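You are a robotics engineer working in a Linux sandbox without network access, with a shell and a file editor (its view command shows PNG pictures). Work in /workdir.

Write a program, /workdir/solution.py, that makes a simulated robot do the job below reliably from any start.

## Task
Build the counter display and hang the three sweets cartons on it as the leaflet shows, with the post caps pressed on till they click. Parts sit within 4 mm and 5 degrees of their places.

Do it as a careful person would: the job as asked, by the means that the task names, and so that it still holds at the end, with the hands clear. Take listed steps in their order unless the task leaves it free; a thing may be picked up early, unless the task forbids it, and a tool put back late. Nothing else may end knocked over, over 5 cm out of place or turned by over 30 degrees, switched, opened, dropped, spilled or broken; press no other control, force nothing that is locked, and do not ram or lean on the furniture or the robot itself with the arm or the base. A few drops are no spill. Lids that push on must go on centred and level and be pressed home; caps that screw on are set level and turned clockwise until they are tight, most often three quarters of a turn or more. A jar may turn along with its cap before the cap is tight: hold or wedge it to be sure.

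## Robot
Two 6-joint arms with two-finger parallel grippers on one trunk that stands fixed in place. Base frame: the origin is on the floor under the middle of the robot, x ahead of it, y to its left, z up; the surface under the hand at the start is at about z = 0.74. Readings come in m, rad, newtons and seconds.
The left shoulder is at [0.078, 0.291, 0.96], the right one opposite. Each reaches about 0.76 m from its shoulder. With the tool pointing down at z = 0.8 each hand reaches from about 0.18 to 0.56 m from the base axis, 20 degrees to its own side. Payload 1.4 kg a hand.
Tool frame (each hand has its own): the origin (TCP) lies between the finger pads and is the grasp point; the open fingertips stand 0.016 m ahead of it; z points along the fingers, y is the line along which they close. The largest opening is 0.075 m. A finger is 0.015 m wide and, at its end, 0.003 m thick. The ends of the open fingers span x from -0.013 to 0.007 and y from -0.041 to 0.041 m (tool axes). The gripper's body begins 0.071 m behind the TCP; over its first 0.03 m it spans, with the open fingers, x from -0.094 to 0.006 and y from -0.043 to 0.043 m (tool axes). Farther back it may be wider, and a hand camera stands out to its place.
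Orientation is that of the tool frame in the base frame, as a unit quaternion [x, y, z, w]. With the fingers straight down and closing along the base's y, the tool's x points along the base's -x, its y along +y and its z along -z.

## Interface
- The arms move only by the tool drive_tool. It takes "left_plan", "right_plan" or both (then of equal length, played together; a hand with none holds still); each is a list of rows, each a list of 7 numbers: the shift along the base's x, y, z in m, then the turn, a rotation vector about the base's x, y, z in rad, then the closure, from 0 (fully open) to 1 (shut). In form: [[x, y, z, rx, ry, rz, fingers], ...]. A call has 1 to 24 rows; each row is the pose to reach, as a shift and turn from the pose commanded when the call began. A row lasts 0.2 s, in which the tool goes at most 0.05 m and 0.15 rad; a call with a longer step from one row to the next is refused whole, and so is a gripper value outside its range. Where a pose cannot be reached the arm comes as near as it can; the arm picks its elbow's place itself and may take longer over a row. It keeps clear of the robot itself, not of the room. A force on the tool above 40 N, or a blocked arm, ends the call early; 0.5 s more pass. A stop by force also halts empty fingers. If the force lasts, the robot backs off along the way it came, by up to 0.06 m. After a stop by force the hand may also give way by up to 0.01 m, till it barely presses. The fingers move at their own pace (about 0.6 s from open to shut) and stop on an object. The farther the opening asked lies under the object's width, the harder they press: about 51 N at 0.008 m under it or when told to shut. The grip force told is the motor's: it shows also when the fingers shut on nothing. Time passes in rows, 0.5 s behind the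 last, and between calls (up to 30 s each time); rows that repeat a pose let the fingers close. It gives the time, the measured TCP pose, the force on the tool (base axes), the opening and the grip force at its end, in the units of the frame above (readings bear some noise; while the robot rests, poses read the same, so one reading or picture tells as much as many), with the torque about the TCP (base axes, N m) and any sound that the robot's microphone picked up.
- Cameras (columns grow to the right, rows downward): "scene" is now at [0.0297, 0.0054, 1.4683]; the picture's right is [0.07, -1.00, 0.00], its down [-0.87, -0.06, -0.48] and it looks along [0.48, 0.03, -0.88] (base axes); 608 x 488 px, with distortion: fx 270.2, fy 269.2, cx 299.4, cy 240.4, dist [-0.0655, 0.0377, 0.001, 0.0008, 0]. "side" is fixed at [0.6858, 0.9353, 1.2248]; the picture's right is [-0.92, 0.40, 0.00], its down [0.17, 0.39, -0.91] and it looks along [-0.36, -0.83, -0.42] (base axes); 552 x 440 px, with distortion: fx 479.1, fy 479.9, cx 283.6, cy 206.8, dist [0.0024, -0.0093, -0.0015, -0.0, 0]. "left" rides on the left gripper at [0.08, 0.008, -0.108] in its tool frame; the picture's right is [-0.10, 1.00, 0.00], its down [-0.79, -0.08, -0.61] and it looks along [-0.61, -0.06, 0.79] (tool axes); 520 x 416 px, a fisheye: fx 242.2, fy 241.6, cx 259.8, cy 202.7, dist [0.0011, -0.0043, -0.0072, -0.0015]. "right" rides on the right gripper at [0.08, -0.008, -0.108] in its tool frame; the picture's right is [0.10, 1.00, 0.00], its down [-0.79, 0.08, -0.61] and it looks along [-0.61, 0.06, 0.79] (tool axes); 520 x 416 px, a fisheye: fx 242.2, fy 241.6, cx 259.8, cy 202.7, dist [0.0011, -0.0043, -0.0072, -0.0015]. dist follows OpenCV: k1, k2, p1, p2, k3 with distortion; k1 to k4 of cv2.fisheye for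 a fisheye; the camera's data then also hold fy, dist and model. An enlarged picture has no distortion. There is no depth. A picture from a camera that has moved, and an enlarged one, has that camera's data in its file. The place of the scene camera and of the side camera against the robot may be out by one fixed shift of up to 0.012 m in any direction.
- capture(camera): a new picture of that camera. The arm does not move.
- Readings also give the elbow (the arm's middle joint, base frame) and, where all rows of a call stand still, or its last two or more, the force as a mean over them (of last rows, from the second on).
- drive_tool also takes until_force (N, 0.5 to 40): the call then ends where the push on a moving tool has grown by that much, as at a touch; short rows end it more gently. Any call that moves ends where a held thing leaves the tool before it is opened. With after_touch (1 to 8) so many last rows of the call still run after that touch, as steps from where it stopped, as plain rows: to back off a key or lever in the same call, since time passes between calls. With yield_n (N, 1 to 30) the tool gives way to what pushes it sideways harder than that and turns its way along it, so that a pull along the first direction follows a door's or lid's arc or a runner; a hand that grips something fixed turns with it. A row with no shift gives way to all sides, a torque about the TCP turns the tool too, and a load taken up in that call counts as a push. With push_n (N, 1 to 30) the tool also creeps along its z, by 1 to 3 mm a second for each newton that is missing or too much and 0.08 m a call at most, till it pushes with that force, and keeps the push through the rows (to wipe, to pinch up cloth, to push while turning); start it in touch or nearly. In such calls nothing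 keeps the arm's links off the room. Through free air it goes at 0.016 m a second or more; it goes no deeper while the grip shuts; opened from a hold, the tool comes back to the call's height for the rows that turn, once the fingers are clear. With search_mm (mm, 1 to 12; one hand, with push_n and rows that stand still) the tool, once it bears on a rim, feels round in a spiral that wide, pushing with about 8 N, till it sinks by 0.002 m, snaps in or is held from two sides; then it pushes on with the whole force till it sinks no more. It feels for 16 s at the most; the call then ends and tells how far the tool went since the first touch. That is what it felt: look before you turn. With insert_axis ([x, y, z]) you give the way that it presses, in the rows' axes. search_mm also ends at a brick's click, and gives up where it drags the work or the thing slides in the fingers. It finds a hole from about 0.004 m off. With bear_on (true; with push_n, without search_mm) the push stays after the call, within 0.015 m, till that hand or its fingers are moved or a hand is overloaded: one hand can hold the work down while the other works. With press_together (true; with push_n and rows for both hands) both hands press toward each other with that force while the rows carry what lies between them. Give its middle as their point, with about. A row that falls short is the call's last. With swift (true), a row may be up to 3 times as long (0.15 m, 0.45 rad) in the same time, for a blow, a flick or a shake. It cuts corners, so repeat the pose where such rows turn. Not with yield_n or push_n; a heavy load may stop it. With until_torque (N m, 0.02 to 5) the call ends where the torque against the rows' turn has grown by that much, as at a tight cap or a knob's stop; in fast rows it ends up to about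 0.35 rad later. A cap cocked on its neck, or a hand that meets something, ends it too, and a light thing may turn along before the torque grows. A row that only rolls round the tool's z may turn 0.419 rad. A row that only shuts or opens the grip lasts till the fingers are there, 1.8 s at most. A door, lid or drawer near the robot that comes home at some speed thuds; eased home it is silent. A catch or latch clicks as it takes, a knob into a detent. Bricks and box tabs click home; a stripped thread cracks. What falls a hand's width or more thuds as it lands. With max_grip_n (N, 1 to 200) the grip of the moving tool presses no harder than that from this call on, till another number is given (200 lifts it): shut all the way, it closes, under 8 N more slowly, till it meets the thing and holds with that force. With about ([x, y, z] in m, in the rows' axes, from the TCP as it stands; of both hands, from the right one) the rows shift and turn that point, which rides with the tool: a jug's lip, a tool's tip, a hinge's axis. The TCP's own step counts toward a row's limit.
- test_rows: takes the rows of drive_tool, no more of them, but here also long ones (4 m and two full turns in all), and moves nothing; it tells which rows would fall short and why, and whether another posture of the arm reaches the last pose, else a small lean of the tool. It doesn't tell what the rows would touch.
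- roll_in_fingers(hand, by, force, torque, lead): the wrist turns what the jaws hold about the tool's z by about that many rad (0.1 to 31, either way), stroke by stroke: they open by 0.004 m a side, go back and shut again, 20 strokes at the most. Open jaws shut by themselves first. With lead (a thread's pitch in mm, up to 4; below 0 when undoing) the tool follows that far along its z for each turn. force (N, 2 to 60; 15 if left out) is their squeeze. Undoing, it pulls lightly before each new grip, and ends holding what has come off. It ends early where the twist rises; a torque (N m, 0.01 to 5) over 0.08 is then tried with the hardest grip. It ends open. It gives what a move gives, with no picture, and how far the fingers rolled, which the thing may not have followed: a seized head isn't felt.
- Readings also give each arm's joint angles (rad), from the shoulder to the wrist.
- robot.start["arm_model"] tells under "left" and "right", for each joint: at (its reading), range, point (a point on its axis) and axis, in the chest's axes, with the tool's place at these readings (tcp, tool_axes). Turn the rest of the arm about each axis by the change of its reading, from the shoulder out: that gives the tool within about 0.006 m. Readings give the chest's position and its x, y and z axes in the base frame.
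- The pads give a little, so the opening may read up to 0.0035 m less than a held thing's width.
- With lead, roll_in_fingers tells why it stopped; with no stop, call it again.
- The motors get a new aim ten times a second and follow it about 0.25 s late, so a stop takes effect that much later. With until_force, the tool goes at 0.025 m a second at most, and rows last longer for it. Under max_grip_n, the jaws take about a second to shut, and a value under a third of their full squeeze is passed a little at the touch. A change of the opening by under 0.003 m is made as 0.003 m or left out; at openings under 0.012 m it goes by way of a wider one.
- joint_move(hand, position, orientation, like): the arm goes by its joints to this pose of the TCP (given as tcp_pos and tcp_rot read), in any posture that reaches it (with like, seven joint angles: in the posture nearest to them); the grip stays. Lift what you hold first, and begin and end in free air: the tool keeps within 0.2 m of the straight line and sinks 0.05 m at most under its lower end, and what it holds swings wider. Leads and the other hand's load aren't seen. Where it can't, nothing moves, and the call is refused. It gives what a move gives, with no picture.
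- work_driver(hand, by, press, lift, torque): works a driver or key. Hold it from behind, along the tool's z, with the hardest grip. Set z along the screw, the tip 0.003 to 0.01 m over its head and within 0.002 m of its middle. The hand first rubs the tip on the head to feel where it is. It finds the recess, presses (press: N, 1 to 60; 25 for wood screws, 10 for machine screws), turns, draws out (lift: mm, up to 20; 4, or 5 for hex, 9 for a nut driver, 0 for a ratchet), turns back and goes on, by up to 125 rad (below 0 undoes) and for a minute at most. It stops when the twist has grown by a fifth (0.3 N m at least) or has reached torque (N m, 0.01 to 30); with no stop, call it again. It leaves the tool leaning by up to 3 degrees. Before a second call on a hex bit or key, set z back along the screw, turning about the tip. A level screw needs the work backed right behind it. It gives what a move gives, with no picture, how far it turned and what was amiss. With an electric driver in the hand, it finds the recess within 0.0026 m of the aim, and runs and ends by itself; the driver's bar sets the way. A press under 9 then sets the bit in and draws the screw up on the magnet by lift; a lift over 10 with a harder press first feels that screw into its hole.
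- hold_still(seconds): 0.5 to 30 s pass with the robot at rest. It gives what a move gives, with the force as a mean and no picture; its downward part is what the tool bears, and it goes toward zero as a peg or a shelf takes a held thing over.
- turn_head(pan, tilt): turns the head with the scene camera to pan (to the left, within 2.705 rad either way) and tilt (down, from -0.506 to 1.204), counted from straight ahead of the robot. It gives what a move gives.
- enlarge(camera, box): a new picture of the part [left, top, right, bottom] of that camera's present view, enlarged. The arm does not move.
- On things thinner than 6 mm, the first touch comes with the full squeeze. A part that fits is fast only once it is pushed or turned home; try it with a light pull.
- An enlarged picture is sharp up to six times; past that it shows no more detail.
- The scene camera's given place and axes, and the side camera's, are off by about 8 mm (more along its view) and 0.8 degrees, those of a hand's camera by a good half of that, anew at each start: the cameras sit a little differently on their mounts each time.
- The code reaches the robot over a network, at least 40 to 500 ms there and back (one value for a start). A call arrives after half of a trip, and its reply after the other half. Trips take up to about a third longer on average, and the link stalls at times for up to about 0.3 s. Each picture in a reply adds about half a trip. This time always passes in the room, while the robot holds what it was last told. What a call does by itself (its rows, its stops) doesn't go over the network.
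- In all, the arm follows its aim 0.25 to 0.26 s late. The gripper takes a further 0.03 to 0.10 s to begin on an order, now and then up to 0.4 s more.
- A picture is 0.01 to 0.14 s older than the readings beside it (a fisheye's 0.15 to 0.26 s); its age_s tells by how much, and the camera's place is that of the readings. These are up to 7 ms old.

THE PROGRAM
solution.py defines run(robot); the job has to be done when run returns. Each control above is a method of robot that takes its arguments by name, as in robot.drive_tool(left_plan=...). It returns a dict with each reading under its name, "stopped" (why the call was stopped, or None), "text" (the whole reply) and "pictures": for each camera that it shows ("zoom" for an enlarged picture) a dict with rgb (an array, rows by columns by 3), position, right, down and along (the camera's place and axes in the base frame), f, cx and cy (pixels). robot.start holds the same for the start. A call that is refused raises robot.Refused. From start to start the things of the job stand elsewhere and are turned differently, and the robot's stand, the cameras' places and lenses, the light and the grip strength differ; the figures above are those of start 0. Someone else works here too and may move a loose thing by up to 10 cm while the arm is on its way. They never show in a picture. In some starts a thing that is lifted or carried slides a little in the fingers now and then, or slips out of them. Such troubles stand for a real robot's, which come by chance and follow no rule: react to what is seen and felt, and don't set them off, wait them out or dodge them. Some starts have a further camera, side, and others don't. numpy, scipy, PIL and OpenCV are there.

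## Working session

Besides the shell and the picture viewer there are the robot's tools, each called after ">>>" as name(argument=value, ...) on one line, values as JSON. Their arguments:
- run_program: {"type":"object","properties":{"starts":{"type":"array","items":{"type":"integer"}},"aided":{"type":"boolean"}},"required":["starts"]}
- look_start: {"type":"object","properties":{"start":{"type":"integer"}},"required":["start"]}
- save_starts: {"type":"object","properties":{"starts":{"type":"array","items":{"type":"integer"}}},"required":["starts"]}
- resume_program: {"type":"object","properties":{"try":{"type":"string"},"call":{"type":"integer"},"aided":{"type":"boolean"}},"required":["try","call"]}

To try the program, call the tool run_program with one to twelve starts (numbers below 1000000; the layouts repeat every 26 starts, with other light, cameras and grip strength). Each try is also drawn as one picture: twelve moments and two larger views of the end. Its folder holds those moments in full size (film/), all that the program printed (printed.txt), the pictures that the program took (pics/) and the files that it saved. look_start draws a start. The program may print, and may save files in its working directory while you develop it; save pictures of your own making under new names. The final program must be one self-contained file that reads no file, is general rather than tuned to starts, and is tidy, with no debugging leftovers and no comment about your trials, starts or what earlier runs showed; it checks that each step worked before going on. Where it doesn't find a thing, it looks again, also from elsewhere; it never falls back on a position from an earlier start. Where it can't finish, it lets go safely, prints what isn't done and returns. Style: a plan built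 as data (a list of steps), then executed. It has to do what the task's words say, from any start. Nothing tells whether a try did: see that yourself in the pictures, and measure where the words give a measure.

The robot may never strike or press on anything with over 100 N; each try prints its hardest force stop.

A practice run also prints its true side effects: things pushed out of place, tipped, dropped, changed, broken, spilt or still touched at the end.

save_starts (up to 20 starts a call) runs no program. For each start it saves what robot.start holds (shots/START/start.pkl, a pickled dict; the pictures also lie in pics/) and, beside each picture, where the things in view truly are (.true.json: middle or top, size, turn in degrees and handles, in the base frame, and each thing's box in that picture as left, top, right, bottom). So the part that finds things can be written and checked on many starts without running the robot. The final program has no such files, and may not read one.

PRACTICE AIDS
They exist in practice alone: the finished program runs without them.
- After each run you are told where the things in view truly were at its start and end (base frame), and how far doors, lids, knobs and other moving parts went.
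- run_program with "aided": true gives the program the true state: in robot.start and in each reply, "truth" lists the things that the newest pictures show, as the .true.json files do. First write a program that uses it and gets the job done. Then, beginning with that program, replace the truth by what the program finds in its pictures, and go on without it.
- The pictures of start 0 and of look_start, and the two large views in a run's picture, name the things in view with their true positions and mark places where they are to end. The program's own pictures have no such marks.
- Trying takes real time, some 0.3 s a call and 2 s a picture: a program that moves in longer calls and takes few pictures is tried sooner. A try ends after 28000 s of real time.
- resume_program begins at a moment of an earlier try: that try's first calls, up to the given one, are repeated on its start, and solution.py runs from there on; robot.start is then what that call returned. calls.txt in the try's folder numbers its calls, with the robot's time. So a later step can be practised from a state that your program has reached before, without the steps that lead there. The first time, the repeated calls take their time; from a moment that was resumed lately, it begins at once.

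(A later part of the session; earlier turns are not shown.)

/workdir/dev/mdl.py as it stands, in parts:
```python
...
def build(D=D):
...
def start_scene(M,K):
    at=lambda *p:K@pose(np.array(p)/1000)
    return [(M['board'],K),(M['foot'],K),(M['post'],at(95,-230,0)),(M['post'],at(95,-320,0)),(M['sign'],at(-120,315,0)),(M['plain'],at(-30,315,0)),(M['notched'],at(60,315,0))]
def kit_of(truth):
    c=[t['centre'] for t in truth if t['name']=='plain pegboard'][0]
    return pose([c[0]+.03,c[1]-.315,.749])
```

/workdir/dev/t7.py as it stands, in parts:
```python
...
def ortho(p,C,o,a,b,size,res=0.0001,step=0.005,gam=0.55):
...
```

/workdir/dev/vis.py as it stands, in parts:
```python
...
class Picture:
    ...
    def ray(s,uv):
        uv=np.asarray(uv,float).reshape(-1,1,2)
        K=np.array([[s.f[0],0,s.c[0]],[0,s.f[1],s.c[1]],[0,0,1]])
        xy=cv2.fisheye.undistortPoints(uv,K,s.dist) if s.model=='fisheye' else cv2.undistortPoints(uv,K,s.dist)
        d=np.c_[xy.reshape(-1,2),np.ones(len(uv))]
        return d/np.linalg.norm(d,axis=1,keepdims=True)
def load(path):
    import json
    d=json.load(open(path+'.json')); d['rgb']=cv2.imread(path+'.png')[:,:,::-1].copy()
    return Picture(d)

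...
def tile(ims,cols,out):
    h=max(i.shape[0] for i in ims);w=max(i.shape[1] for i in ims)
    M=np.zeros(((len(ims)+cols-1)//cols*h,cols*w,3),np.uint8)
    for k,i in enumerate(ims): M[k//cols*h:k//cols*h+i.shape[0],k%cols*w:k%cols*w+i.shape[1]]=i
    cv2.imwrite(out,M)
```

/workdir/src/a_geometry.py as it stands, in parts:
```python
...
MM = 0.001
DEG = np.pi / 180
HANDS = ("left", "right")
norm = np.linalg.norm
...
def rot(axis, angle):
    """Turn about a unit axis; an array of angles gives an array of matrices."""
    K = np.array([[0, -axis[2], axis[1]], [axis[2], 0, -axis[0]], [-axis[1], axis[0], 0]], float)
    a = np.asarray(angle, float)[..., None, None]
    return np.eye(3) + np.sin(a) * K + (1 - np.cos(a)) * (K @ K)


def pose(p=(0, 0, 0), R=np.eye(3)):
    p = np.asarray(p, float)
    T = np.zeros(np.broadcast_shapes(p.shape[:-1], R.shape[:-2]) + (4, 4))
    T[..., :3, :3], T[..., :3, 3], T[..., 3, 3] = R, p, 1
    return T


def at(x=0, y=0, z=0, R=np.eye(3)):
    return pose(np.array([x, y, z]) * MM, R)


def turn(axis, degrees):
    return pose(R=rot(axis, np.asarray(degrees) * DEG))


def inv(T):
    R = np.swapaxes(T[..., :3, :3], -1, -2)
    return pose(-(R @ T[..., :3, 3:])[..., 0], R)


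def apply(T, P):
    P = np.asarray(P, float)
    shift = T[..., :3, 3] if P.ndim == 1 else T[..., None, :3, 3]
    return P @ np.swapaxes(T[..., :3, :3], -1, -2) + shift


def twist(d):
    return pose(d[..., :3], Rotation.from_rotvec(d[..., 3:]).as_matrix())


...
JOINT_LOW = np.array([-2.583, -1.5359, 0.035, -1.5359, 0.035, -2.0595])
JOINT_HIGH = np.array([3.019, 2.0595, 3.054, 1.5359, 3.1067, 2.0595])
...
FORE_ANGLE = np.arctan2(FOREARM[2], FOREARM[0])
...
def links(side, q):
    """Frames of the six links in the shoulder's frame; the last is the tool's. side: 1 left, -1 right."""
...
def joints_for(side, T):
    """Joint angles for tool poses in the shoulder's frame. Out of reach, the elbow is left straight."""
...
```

View /tmp/a.png

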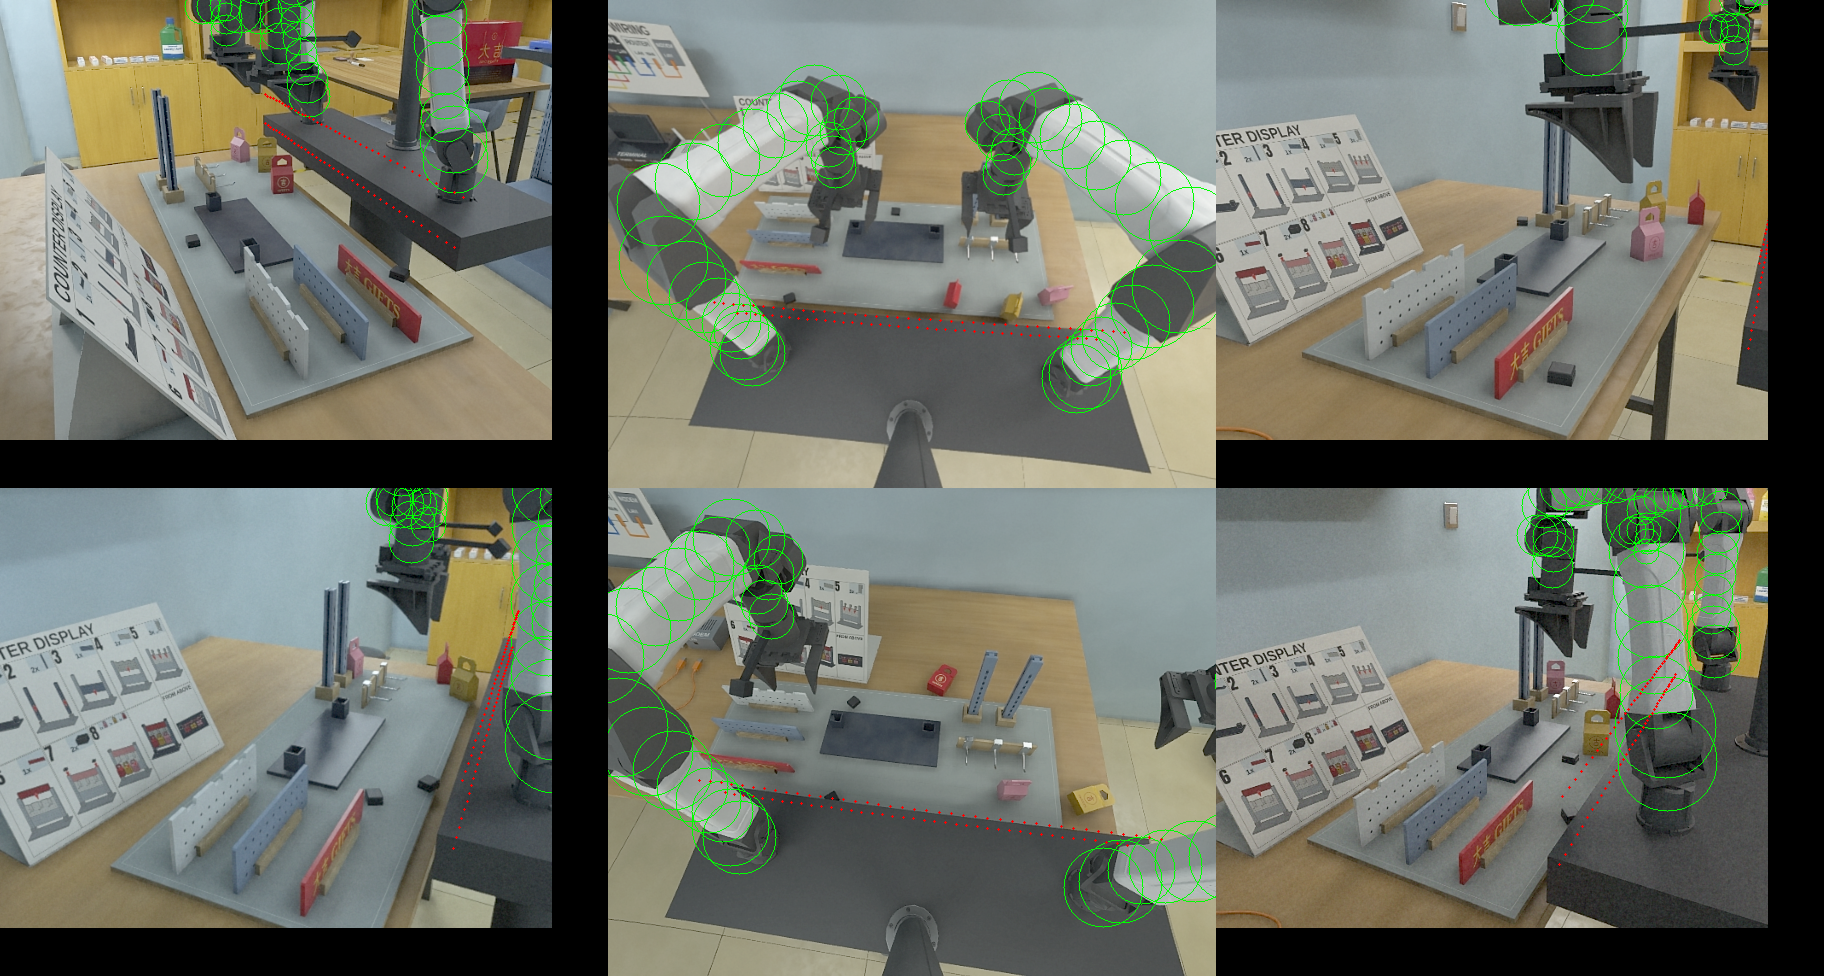

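```bash
cd /workdir; cat > /tmp/tri.py <<'E'
import sys,pickle;sys.path[:0]=['/workdir/dev','/workdir/src']
import vis
from a_geometry import *
s=pickle.load(open(f'/workdir/shots/0/start.pkl','rb'))
sd,sc=vis.Picture(s['pictures']['side']),vis.Picture(s['pictures']['scene'])
def hit(p,uv,z):
    d=p.read[:3,:3]@p.ray(uv)[0];o=p.read[:3,3];return (o+d*(z-o[2])/d[2]).round(3)
for z in (.84,.86,.88):
    print(z,hit(sd,(458,243),z),hit(sd,(263,115),z),hit(sc,(300,333),z),hit(sc,(81,425),z),hit(sc,(542,471),z),hit(sc,(302,420),z),hit(sd,(402,145),z))
print(hit(sd,(459,271),.81),hit(sd,(459,271),.83))
E
python /tmp/tri.py; cat runs/007_start3/printed.txt | tail -5 | cut -c1-900; cat dev/t7.py; python - <<'E'
import cv2,numpy as np
a=cv2.imread('/workdir/runs/003_start4/pics/009_zoom.png')[300:460,0:220]
b=cv2.imread('/workdir/runs/003_start4/pics/008_zoom.png')[300:460,380:600]
cv2.imwrite('/tmp/a.png',np.hstack([cv2.resize((255*(x/255.)**.6).astype(np.uint8),None,fx=4,fy=4,interpolation=cv2.INTER_CUBIC) for x in (a,b)]))
E
```

```text
0.84 [0.148 0.422 0.84 ] [ 0.131 -0.489  0.84 ] [0.135 0.01  0.84 ] [-0.071  0.427  0.84 ] [-0.073 -0.443  0.84 ] [-0.032 -0.005  0.84 ] [-0.087 -0.047  0.84 ]
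0.86 [0.176 0.449 0.86 ] [ 0.16  -0.415  0.86 ] [0.132 0.01  0.86 ] [-0.068  0.414  0.86 ] [-0.07  -0.429  0.86 ] [-0.03  -0.005  0.86 ] [-0.047  0.004  0.86 ]
0.88 [0.204 0.476 0.88 ] [ 0.189 -0.341  0.88 ] [0.128 0.01  0.88 ] [-0.065  0.4    0.88 ] [-0.067 -0.415  0.88 ] [-0.028 -0.004  0.88 ] [-0.007  0.055  0.88 ]
[0.168 0.454 0.81 ] [0.193 0.477 0.83 ]
ins [-0.2, -0.4, -1.5] [ 0.02 -0.12  0.17] est position: [-0.0001, -0.0, 0.96]
chest axes: [[1.0, 0.0, -0.0001], [0.0, 1.0, 0.0], [0.0001, 0.0, 1.0]]
head pan, tilt: [-0.047, 0.806]
stopped in row 4 (right hand): the force on the tool changed by as much as was asked; the commanded pose now lies on the row's line, as far along as the tool got
[{'name': 'grooved post', 'centre': [0.54, -0.04, 0.884], 'size': [0.024, 0.02, 0.25], 'yaw': -90.0, 'tilt': 0, 'foot_top_z': [0.759, 1.009]}, {'name': 'grooved post', 'centre': [0.61, -0.24, 0.874], 'size': [0.024, 0.02, 0.25], 'yaw': -90.0, 'tilt': 0, 'foot_top_z': [0.749, 0.999]}, {'name': 'post cap', 'centre': [0.352, 0.437, 0.757], 'size': [0.029, 0.025, 0.015], 'yaw': 11.0, 'tilt': 0, 'foot_top_z': [0.749, 0.764]}, {'name': 'post cap', 'centre': [0.664, -0.127, 0.757], 'size': [0.029, 0.025, 0.015], 'yaw': -67.0, 'tilt': 0, 'foot_top_z': [0.749, 0.764]}]
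import pickle
from ex import *
pics,A=pickle.load(open('../runs/007_start3/pics.pkl','rb'));cams=pickle.load(open('cams3.pkl','rb'));K=pose([.515,.08,.749])
def camof(n):
    d=pics[n];return d['C'] if d['C'] is not None else inv(K)@cams[d['cam']]
def ortho(p,C,o,a,b,size,res=0.0001,step=0.005,gam=0.55):
    o,a,b=map(np.array,(o,a,b))
    j,i=np.mgrid[0:int(size[1]/res),0:int(size[0]/res)]
    m=p.project(apply(inv(C),o+(i*res)[...,None]*a+(j*res)[...,None]*b)).astype(np.float32)
    im=cv2.remap((255*(p.rgb[:,:,::-1]/255.)**gam).astype(np.uint8),m[...,0],m[...,1],cv2.INTER_CUBIC)
    ov=im.copy()
    for s in np.arange(0,size[0],step):
        cv2.line(ov,(round(s/res),0),(round(s/res),9999),(0,255,0),1);cv2.putText(im,'%d'%round(1000*(o+s*a)@np.abs(a)),(round(s/res)+1,10),0,.35,(0,255,255))
    for s in np.arange(0,size[1],step):
        cv2.line(ov,(0,round(s/res)),(9999,round(s/res)),(0,255,0),1);cv2.putText(im,'%d'%round(1000*(o+s*b)@np.abs(b)),(1,round(s/res)-2),0,.35,(0,255,255))
    return cv2.addWeighted(im,.8,ov,.2,0)
def inT(n): return pics[n]['p'],inv(pics[n]['tools']['left'])@camof(n)
if __name__=='__main__':
    for n in ('g1t','g2','g3s','g4s'): print(n,inT(n)[1][:3,3])
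    s=np.sign(inT('g1t')[1][1,3])
    cart=pose([-.153,-.118,0],rot(Z,np.radians(61)))
    ims=[ortho(*inT('g1t'),(-.11,s*.042,-.1),X,Z,(.13,.13),.00022,.01),
     ortho(*inT('g3s'),(-.12,np.sign(inT('g3s')[1][1,3])*0.0,-.2),X,Z,(.24,.23),.0004,.02),
     ortho(*inT('g4s'),(0,-.1,-.2),Y,Z,(.2,.23),.0004,.02),
     ortho(*inT('g2'),(-.06,-.1,-.26),Y,Z,(.2,.28),.0005,.02),
     ortho(pics['cartA']['p'],inv(cart)@camof('cartA'),(-.04,.0015,.105),X,-Z,(.08,.07),.00014),
     ortho(pics['cartB']['p'],inv(cart)@camof('cartB'),(-.026,-.03,.09),Y,-Z,(.06,.1),.00018),
     ortho(pics['hookC']['p'],camof('hookC'),(.02,-.37,.06),-X,-Z,(.09,.06),.00015),
     ortho(pics['posttop']['p'],camof('posttop'),(.115,-.21,.25),-Y,-X,(.04,.04),.00008)]
    print((inv(cart)@camof('cartA'))[:3,3],(inv(cart)@camof('cartB'))[:3,3])
    tile(ims,4,'/tmp/a.png')
```

View /tmp/a.png

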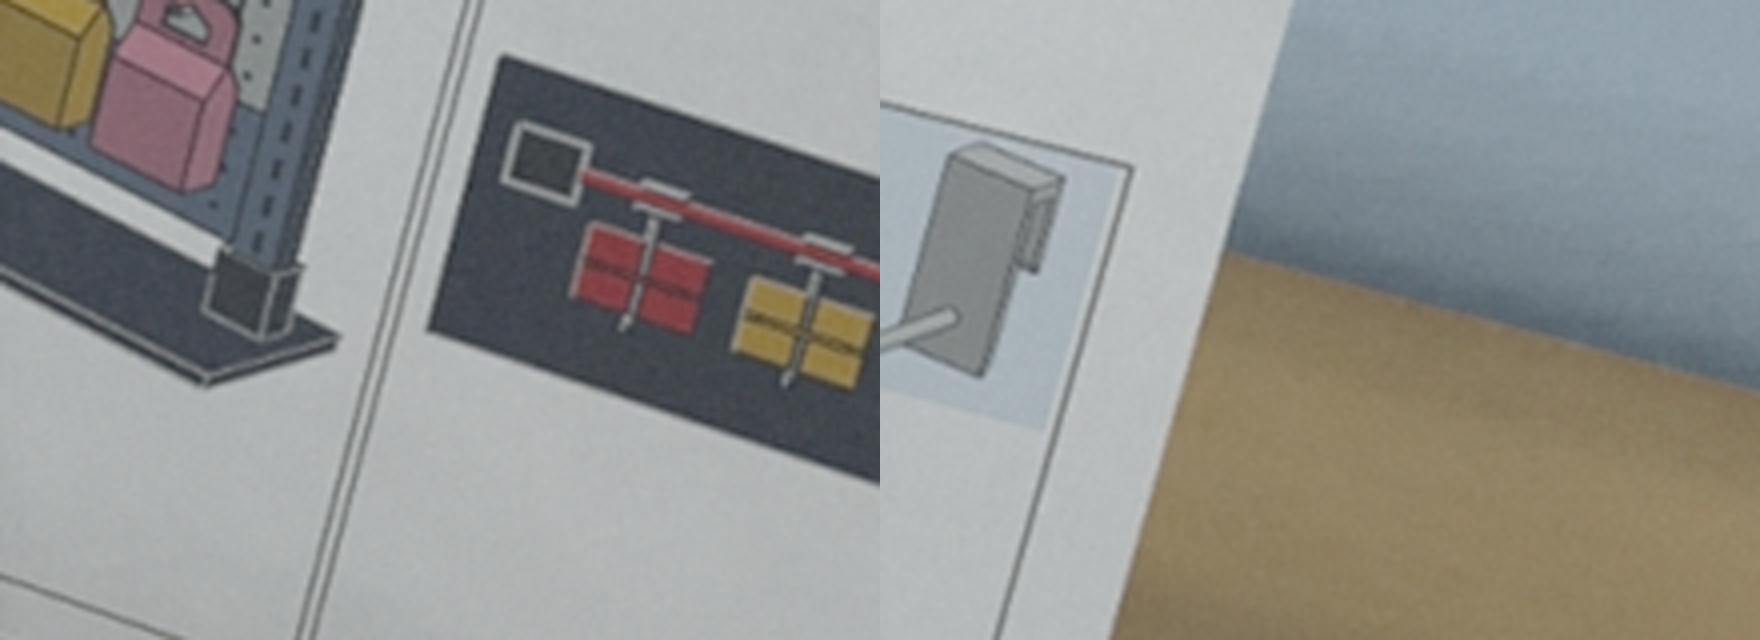

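```bash
cd /workdir; grep -n "^0\.\|^cap\|^push\|^post" runs/007_start3/printed.txt | cut -c1-200
cat > src/b_shapes.py <<'E'
from a_geometry import *  # DEV


# ---------------------------------------------------------------- shapes

FACES, GROUP = 12, 16
FAR = 0.04


class Shape:
    """Edges to look for, convex solids that hide and obstruct, and surface points that must stay clear."""

    def __init__(self, *pieces, spacing=10, pad=0):
        self.edges = np.array([e for edges, _ in pieces for e in edges], float).reshape(-1, 2, 3) * MM
        hulls = [ConvexHull(np.array(v, float) * MM) for _, solids in pieces for v in solids]
        self.planes = np.array([self._planes(h) for h in hulls]).reshape(-1, FACES, 4)
        self.corners = np.vstack([h.points for h in hulls] or [self.edges.reshape(-1, 3)])
        self.hulls = [h.points for h in hulls]
        self.centre = (self.corners.min(0) + self.corners.max(0)) / 2
        self.radius = norm(self.corners - self.centre, axis=1).max()
        self.pad = pad * MM
        if hulls:
            self.points = np.array(self._groups(np.vstack([self._skin(h, spacing * MM) for h in hulls])))
            self.middles = self.points.mean(1)
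            self.spreads = norm(self.points - self.middles[:, None], axis=2).max(1)

    @staticmethod
    def _planes(hull):
        bounds = np.vstack([np.c_[np.eye(3), -hull.max_bound], np.c_[-np.eye(3), hull.min_bound]])
        planes = np.unique(hull.equations.round(6) + 0.0, axis=0)
        extra = [b for b in bounds if (planes[:, :3] @ b[:3]).max() < 0.999]
        return np.resize(np.vstack([planes, *extra]), (FACES, 4))

    @staticmethod
    def _skin(hull, spacing):
        found = []
        for a, b, c in hull.points[hull.simplices]:
            for u in np.linspace(0, 1, int(max(norm(b - a), norm(c - a)) / spacing * 2) + 2):
                found.append(np.linspace(a + u * (b - a), a + u * (c - a), int(u * norm(c - b) / spacing * 2) + 2))
        found = np.vstack(found)
        depth = np.sort(found @ Shape._planes(hull)[:, :3].T + Shape._planes(hull)[:, 3], axis=1)
        found = found[np.argsort(-(depth > -1e-6).sum(1), kind="stable")]
        return np.vstack([hull.points, found[np.unique((found / spacing).round(), axis=0, return_index=True)[1]]])

    @staticmethod
    def _groups(points):
        if len(points) <= GROUP:
            return [np.resize(points, (GROUP, 3))]
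        points = points[np.argsort(points[:, np.ptp(points, axis=0).argmax()])]
        half = GROUP * max(1, round(len(points) / GROUP / 2))
        return Shape._groups(points[:half]) + Shape._groups(points[half:])


def loop(P):
    return [(P[i - 1], P[i]) for i in range(len(P))]


def prism(A, B):
    return loop(A) + loop(B) + list(zip(A, B)), [list(A) + list(B)]


def rect(x, y, z):
    return [(x[0], y[0], z), (x[1], y[0], z), (x[1], y[1], z), (x[0], y[1], z)]


def box(x, y, z):
    return prism(rect(x, y, z[0]), rect(x, y, z[1]))


def plate(x, outline):
    return prism(*[[(face, y, z) for y, z in outline] for face in x])


def span(half, middle=0):
    return middle - half, middle + half


def lines(piece):
    return piece[0], []


def solid(piece):
    return [], piece[1]


def planes_of(bodies):
    """The solids of (shape, pose) pairs as planes in the outer frame."""
    return np.concatenate([np.zeros((0, FACES, 4))] + [shape.planes @ inv(T) for shape, T in bodies])


def gap(shape, T, planes):
    """For each of the poses T, how far the shape stays from the solids; at most FAR."""
    out = np.full(len(T), FAR)
    if not len(planes) or not len(T):
        return out
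    flat = np.swapaxes(planes, 0, 1).reshape(-1, 4).T

    def distances(P):
        return (P @ flat[:3] + flat[3]).reshape(len(P), FACES, -1).max(1)

    i, s = np.nonzero(distances(apply(T, shape.centre)) < FAR + shape.radius + shape.pad)
    local = np.swapaxes(planes[s] @ T[i], 1, 2)
    k, g = np.nonzero((shape.middles @ local[:, :3] + local[:, 3:]).max(2) < FAR / 2 + shape.spreads + shape.pad)
    np.minimum.at(out, i[k], (shape.points[g] @ local[k, :3] + local[k, 3:]).max(2).min(1) - shape.pad)
    return out


# ---------------------------------------------------------------- the robot's shape

OPEN = 0.075


def finger(s, z, x, thick, **kw):
    return Shape(solid(prism(*[rect((x[i], 7), (0, s * thick[i]), z[i]) for i in (0, 1)])), **kw)


FINGERS = {s: [finger(s, (16, -15), (-5, -34), (3, 10), spacing=3.5),
               finger(s, (-15, -62), (-34, -100), (10, 29), spacing=9, pad=0.5)] for s in (1, -1)}
PALM = Shape(solid(box((-94, 7), span(43), (-85, -62))), solid(box((-90, -12), span(31), (-190, -85))),
             solid(box((-15, 75), span(14), (-131, -117))), solid(box((71, 105), span(23), (-140, -104))), spacing=12, pad=3)
LIMBS = [Shape(solid(box(*size)), spacing=28, pad=8) for size in (
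    (span(45, 10), span(48), (-110, 40)), (span(42), span(46), (-40, 305)),
    ((-10, 250), span(38), (18, 98)), ((-35, 100), span(38), (-108, 38)))]


def hand_bodies(T, width):
    """The hand's shapes with their poses, for tool poses T and openings."""
    shift = np.asarray(width)[..., None] * Y / 2
    return [(PALM, T)] + [(shape, T @ pose(s * shift)) for s in (1, -1) for shape in FINGERS[s]]


TRUNK = Shape(solid(box((-80, 138), span(455), (795, 848))), solid(box((-65, 15), span(40), (848, 1400))),
              solid(box((-70, 70), span(70), (1400, 1520))))


# ---------------------------------------------------------------- the kit

TABLE_Z, MAT_Z = -9, 749
POST_X, POST_Y, POST_TOP = 25, 120, 260
NOTCHES = (70, 0, -70)
HOLDERS = ((95, -230), (95, -320))
RACK_Y, RACKS = 315, {"sign": -120, "plain": -30, "notched": 60}
RAIL_Y, RAIL_TOP = (-220, -290, -360), 50
MAT_X, MAT_Y = (-210, 150), span(450)

BOARD = Shape(box(MAT_X, MAT_Y, (TABLE_Z + 0.5, 0)),
              *[box(span(21.5, x), span(23.5, y), (0, 30)) for x, y in HOLDERS],
              *[box((x + s * 4, x + s * 11.7), span(70, RACK_Y), (0, 17.5)) for x in RACKS.values() for s in (-1, 1)],
              box(span(3), span(95, RAIL_Y[1]), (0, RAIL_TOP)),
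              box(span(64.7), span(149.8), (2.3, 9.8)),
              *[box(span(13.8, POST_X), span(15.8, s * POST_Y), (9.8, 45)) for s in (-1, 1)], spacing=1000)
ROOM = Shape(solid(box((-250, 600), (-600, 1500), (-60, TABLE_Z))),
             solid(prism(rect((165, 420), (40, 520), TABLE_Z), rect((260, 420), (40, 520), 270))),
             solid(box((170, 500), (480, 1200), (TABLE_Z, 150))), solid(box((-40, 170), (540, 1200), (TABLE_Z, 10))),
             solid(box((480, 600), span(1500), (-100, 1500))), spacing=2000)


def slots():
    return [(loop([(x, -2.5, z - 5.5), (x, 2.5, z - 5.5), (x, 2.5, z + 5.5), (x, -2.5, z + 5.5)]), [])
            for x in (-10.1, 10.1) for z in 45 + 20 * np.arange(9)]


def notched_board():
    top = [(-114, 85)]
    for y in sorted(NOTCHES):
        top += [(y - 13.5, 85), (y - 11.3, 82), (y - 11.3, 77), (y + 11.3, 77), (y + 11.3, 82), (y + 13.5, 85)]
    top.append((114, 85))
    teeth = [solid(plate(span(3), t)) for t in ([(-114, 77)] + top[:4], top[4:10], top[10:16], top[16:] + [(114, 77)])]
    return Shape(lines(plate(span(3), [(-114, 0)] + top + [(114, 0)])), solid(box(span(3), span(114), (0, 77))), *teeth)


def carton():
    tab = [(-26, 65), (-26, 89), (-19, 96), (19, 96), (26, 89), (26, 65)]
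    hole = [(-12, 71), (-12, 80), (0, 88), (12, 80), (12, 71)]
    frame = ([(-26, 65), (-26, 71), (26, 71), (26, 65)], [(-26, 88), (-26, 89), (-19, 96), (19, 96), (26, 89), (26, 88)],
             *[[(s * 26, 71), (s * 26, 88), (0, 88), (s * 12, 80)][:2] + [(s * 12, 88), (s * 12, 71)] for s in (1, -1)])
    return Shape(box(span(17), span(26), (0, 50)), prism(rect(span(17), span(26), 50), rect(span(1.5), span(26), 65.5)),
                 lines(plate(span(1.5), tab)), lines(plate(span(1.5), hole)), *[solid(plate(span(1.5), f)) for f in frame])


def hook():
    def rod(a, b):
        ring = [2 * np.array([0, np.cos(t), np.sin(t)]) for t in np.arange(4) * np.pi / 2]
        return solid(prism([a + r for r in ring], [b + r for r in ring]))

    root, knee, tip = np.array([[-6, 0, -30.5], [-50, 0, -30.5], [-58, 0, -25]])
    return Shape(box((-6, -3.2), span(10), (-40, 4)), box((-3.2, 7), span(10), (0, 4)), box((4, 7), span(10), (-18, 0)),
                 rod(root, knee), rod(knee, tip), spacing=5)


SHAPES = {
    "post": Shape(box((-10, -3.4), span(12), (0, 250)), box((3.4, 10), span(12), (0, 250)),
                  solid(box(span(4), span(5), (0, 250))), *slots()),
    "plain": Shape(box(span(3), span(114), (0, 70))),
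    "notched": notched_board(),
    "sign": Shape(box(span(3), span(114), (0, 50))),
    "hook": hook(),
    "cap": Shape(box(span(12.5), span(14.5), (0, 15)), spacing=6),
    "carton": carton(),
}
E
cat > src/c_planning.py <<'E'
from b_shapes import *  # DEV


# ---------------------------------------------------------------- grasps

@dataclass
class Grasps:
    """Ways to hold a part, as parallel arrays."""
    tool: np.ndarray    # the tool's pose in the part's frame
    width: np.ndarray
    force: np.ndarray
    cost: np.ndarray
    hand: np.ndarray    # index into HANDS

    def __getitem__(self, i):
        return Grasps(*(a[i] for a in vars(self).values()))

    def __len__(self):
        return len(self.cost)

    def plus(self, cost):
        """Those that have a finite further cost, with that added."""
        return replace(self, cost=self.cost + cost)[np.isfinite(self.cost + cost)]


def pinches(point, axis, width, force, cost=0.0, depth=8, step=15, tilt=0):
    """Grasps that close along axis with the pads' middle at point, from all sides and either way round."""
    first = np.roll(axis, 1)
    frames = [rot(axis, a * DEG) @ np.array([np.cross(s * axis, first), s * axis, first]).T
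              for a in range(0, 360, step) for s in (1, -1)]
    return [(at(*point) @ turn(Y, tilt) @ pose(R=R) @ at(-1, 0, -depth), width * MM, force, cost) for R in frames]


def panel_pinches(height):
    rows = [p for y in (0, 30, -30, 60, -60) for p in pinches((0, y, height - 14), X, 6, 50, abs(y) / 100)]
    if height < 75:
        for y, tilt in itertools.product((0, 30, -30), (0, 7, -7, 14, -14)):
            width = height * np.cos(tilt * DEG) + 6 * abs(np.sin(tilt * DEG))
            rows += [p for p in pinches((0, y, height / 2), Z, width, 25, abs(y) / 60 + abs(tilt) / 20, depth=2, tilt=tilt)
                     if abs(p[0][1, 2]) < 0.55]
    else:
        rows += [p for y in (35, -35) for z in (81, 82.5, 84)
                 for p in pinches((0, y, z), Y, 47.4, 50, (z - 81) / 4, depth=9, step=10)]
    return rows


PINCHES = {
    "post": lambda: [p for z in range(25, 230, 20) for axis, width in ((Y, 24), (X, 20))
                     for p in pinches((0, 0, z), axis, width, 50, abs(z - 125) / 100, depth=5)],
    "plain": lambda: panel_pinches(70),
    "notched": lambda: panel_pinches(85),
    "sign": lambda: panel_pinches(50),
    "hook": lambda: [p for x in (-22, -29, -36) for p in pinches((x, 0, -30.5), Y, 4, 50, -(x + 22) / 30, depth=7, step=5)],
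    "cap": lambda: [p for z in (7.5, 9.5) for axis, width in ((Y, 29), (X, 25))
                    for p in pinches((0, 0, z), axis, width, 30, depth=10, step=10)],
    "carton": lambda: [p for z in (22, 38) for x in (0, 8, -8) for p in pinches((x, 0, z), Y, 52, 12, abs(x) / 30, depth=6, step=10)]
    + [p for p in pinches((0, 0, 36), X, 34, 12, 0.5, depth=6, step=10)]
    + [p for p in pinches((0, 0, 90), X, 3, 15, 1.0, depth=8) if p[0][2, 2] < -0.7],
}


def hand_gap(T, width, planes):
    return np.min([gap(shape, poses, planes) for shape, poses in hand_bodies(T, width)], axis=0)


def all_grasps(kind):
    tool, width, force, cost = (np.array(a * 2) for a in zip(*PINCHES[kind]()))
    grasps = Grasps(tool, width, force, cost, np.arange(len(cost)) // (len(cost) // 2))
    return grasps[hand_gap(tool, width + 4 * MM, SHAPES[kind].planes) > 0.5 * MM]


def opening(width):
    return np.clip(width + 0.013, 0.016, OPEN)


# ---------------------------------------------------------------- parts and their seats

@dataclass
class Seat:
    """A place where a part stays by itself, with the way out of it as shifts (mm) from there."""
    name: str
    pose: np.ndarray
    way: tuple

    def poses(self):
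        return [self.pose] + [at(*shift) @ self.pose for shift in self.way]


@dataclass(eq=False)
class Part:
    name: str
    kind: str
    pose: np.ndarray
    seat: Seat = None
    colour: str = None

    @property
    def shape(self):
        return SHAPES[self.kind]


def up(*heights):
    return tuple((0, 0, z) for z in heights)


HOOK_WAY = ((0, 0, 26), (-12, 0, 32))
SEAT_LIST = [
    *[Seat(f"holder {i}", at(x, y, 0), up(48)) for i, (x, y) in enumerate(HOLDERS)],
    *[Seat(f"rack {kind}", at(x, RACK_Y, 0), up(35)) for kind, x in RACKS.items()],
    *[Seat(f"rail {i}", at(0, y, RAIL_TOP), HOOK_WAY) for i, y in enumerate(RAIL_Y)],
    *[Seat(f"socket {i}", at(POST_X, s * POST_Y, 10), up(52)) for i, s in enumerate((1, -1))],
    *[Seat(f"grooves {kind}", at(POST_X, 0, z), up(POST_TOP + 14 - z)) for kind, z in (("plain", 45), ("notched", 115), ("sign", 200))],
    *[Seat(f"notch {i}", at(POST_X, y, 192), HOOK_WAY) for i, y in enumerate(NOTCHES)],
    *[Seat(f"top {i}", at(POST_X, s * POST_Y, 251), up(24)) for i, s in enumerate((1, -1))],
    *[Seat(f"peg {i}", at(POST_X - 37, y, 76), ((0, 0, 7), (-12, 0, 7), (-22, 0, 12), (-42, 0, 12))) for i, y in enumerate(NOTCHES)],
]
SEATS = {seat.name: seat for seat in SEAT_LIST}


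def resting(T):
    return Seat("table", T, up(35))


def half_turn(axis, z=0):
    return at(z=z) @ turn(axis, 180) @ at(z=-z)


SAME = {kind: [np.eye(4), half_turn(Z)] for kind in SHAPES}
SAME["hook"] = [np.eye(4)]
SAME["post"] += [half_turn(X, 125), half_turn(Y, 125)]


# ---------------------------------------------------------------- what an arm can do

class Arm:
    """An arm's true kinematics in the kit frame, as far as the pictures have shown them."""

    def __init__(self, name, kit):
        self.name, self.side = name, 1 if name == "left" else -1
        self.shoulder = pose([0.06, 0.3 * self.side, 0.96])
        self.base = inv(kit) @ self.shoulder
        self.offset = np.zeros(6)

    def solve(self, T):
        return joints_for(self.side, inv(self.base) @ T)

    def frames(self, q):
        return [self.base @ F for F in links(self.side, q)]

    def slack(self, q):
        """How far joint angles stay from their limits and from the straight elbow."""
        read = q - self.offset
        room = np.minimum(read - JOINT_LOW, JOINT_HIGH - read)
        room[..., 2] = np.minimum((np.pi / 2 + np.pi / 2 - FORE_ANGLE - np.maximum(q, read)[..., 2]) / 3 - 0.03, read[..., 2] - 0.5)
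        return room.min(-1)

    def bodies(self, q, width):
        F = self.frames(q)
        return list(zip(LIMBS, F)) + hand_bodies(F[-1], width)

    def gap(self, q, width, planes, load=None):
        """Clearance at each posture q; load: a held shape and its pose in the tool's frame."""
        bodies = self.bodies(q, width)[1:]
        if load:
            bodies.append((load[0], bodies[3][1] @ load[1]))
        return np.min([gap(shape, T, planes) for shape, T in bodies], axis=0)
E
cat > /tmp/k.py <<'E'
import sys;sys.path[:0]=['/workdir/src']
from c_planning import *
import time
for q3 in (2.5,2.7,2.8,2.9,3.0,3.05):
    print(q3,norm(links(1,np.array([0,0,q3,0,1.57,0]))[3][:3,3]-[.02,0,0]))
for q3 in (.035,.3,.5,1,1.5): print(q3,norm(links(1,np.array([0,0,q3,0,1.57,0]))[3][:3,3]-[.02,0,0]))
for k in SHAPES:
    t=time.time();g=all_grasps(k);print(k,len(g),SHAPES[k].points.shape,time.time()-t)
print([s.points.shape for s in [PALM,*FINGERS[1],*LIMBS]])
E
time python /tmp/k.py
```

```text
18:push [1.3, 0.5, 0.3] [-0.01 -0.12  0.03] [{'name': 'stand foot', 'centre': [0.515, 0.08, 0.771], 'size': [0.3, 0.13, 0.045], 'yaw': -90.0, 'tilt': 0, 'foot_top_z': [0.749, 0.794]}]
25:0.075
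27:0.038
29:0.0
32:cap 0.0243 17.0
37:post 0.0237 55.0 [0.8, -0.6, 1.1]
2.5 0.22055534320905038
2.7 0.1729439860604603
2.8 0.14848414934948936
2.9 0.12368213494982987
3.0 0.09862176481438044
3.05 0.08602810589307804
0.035 0.513527359273003
0.3 0.5160091165670618
0.5 0.5118918648202174
1 0.47945000478237215
1.5 0.4172196131335996
post 1168 (23, 16, 3) 0.7075786590576172
plain 728 (12, 16, 3) 0.1311631202697754
notched 160 (18, 16, 3) 0.26964569091796875
sign 792 (10, 16, 3) 0.13220953941345215
hook 504 (10, 16, 3) 0.18801450729370117
cap 576 (5, 16, 3) 0.045311927795410156
carton 988 (20, 16, 3) 0.23209071159362793
[(43, 16, 3), (15, 16, 3), (12, 16, 3), (7, 16, 3), (15, 16, 3), (7, 16, 3), (7, 16, 3)]
real	0m2.393s
user	0m2.369s
sys	0m0.366s
```

```bash
cd /workdir/dev; cat > t8.py <<'E'
import pickle
from t7 import *
ims=[]
for st in (26,30,34):
    log=pickle.load(open(f'../runs/008_start{st}/log.pkl','rb'))
    K=kit_of(log[3][2]['truth']);B=start_scene(build(),np.eye(4))
    P=[Picture(r['pictures']['zoom']) for n,k,r in log if n=='enlarge'][:8]
    full=Picture(log[3][2]['pictures']['scene']);C=inv(K)@full.read
    f=fit([full]+P,lambda x:([C@twist(x)]*9,B),[.012]*3+[.02]*3,rounds=4)
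    C=C@twist(f['x']);print(f['x'],f['match'].mean())
    ims.append(ortho(P[7],C,(.057,.315+.095,.095),-Y,-Z,(.12,.03),.00008))
tile(ims,1,'/tmp/a.png')
E
python t8.py
```

```text
[-0.    0.   -0.01  0.   -0.    0.  ] 0.6054997961706003
[ 0.   -0.    0.   -0.    0.02  0.  ] 0.578644743244529
[-0. -0.  0.  0. -0. -0.] 0.5994076180144176
```

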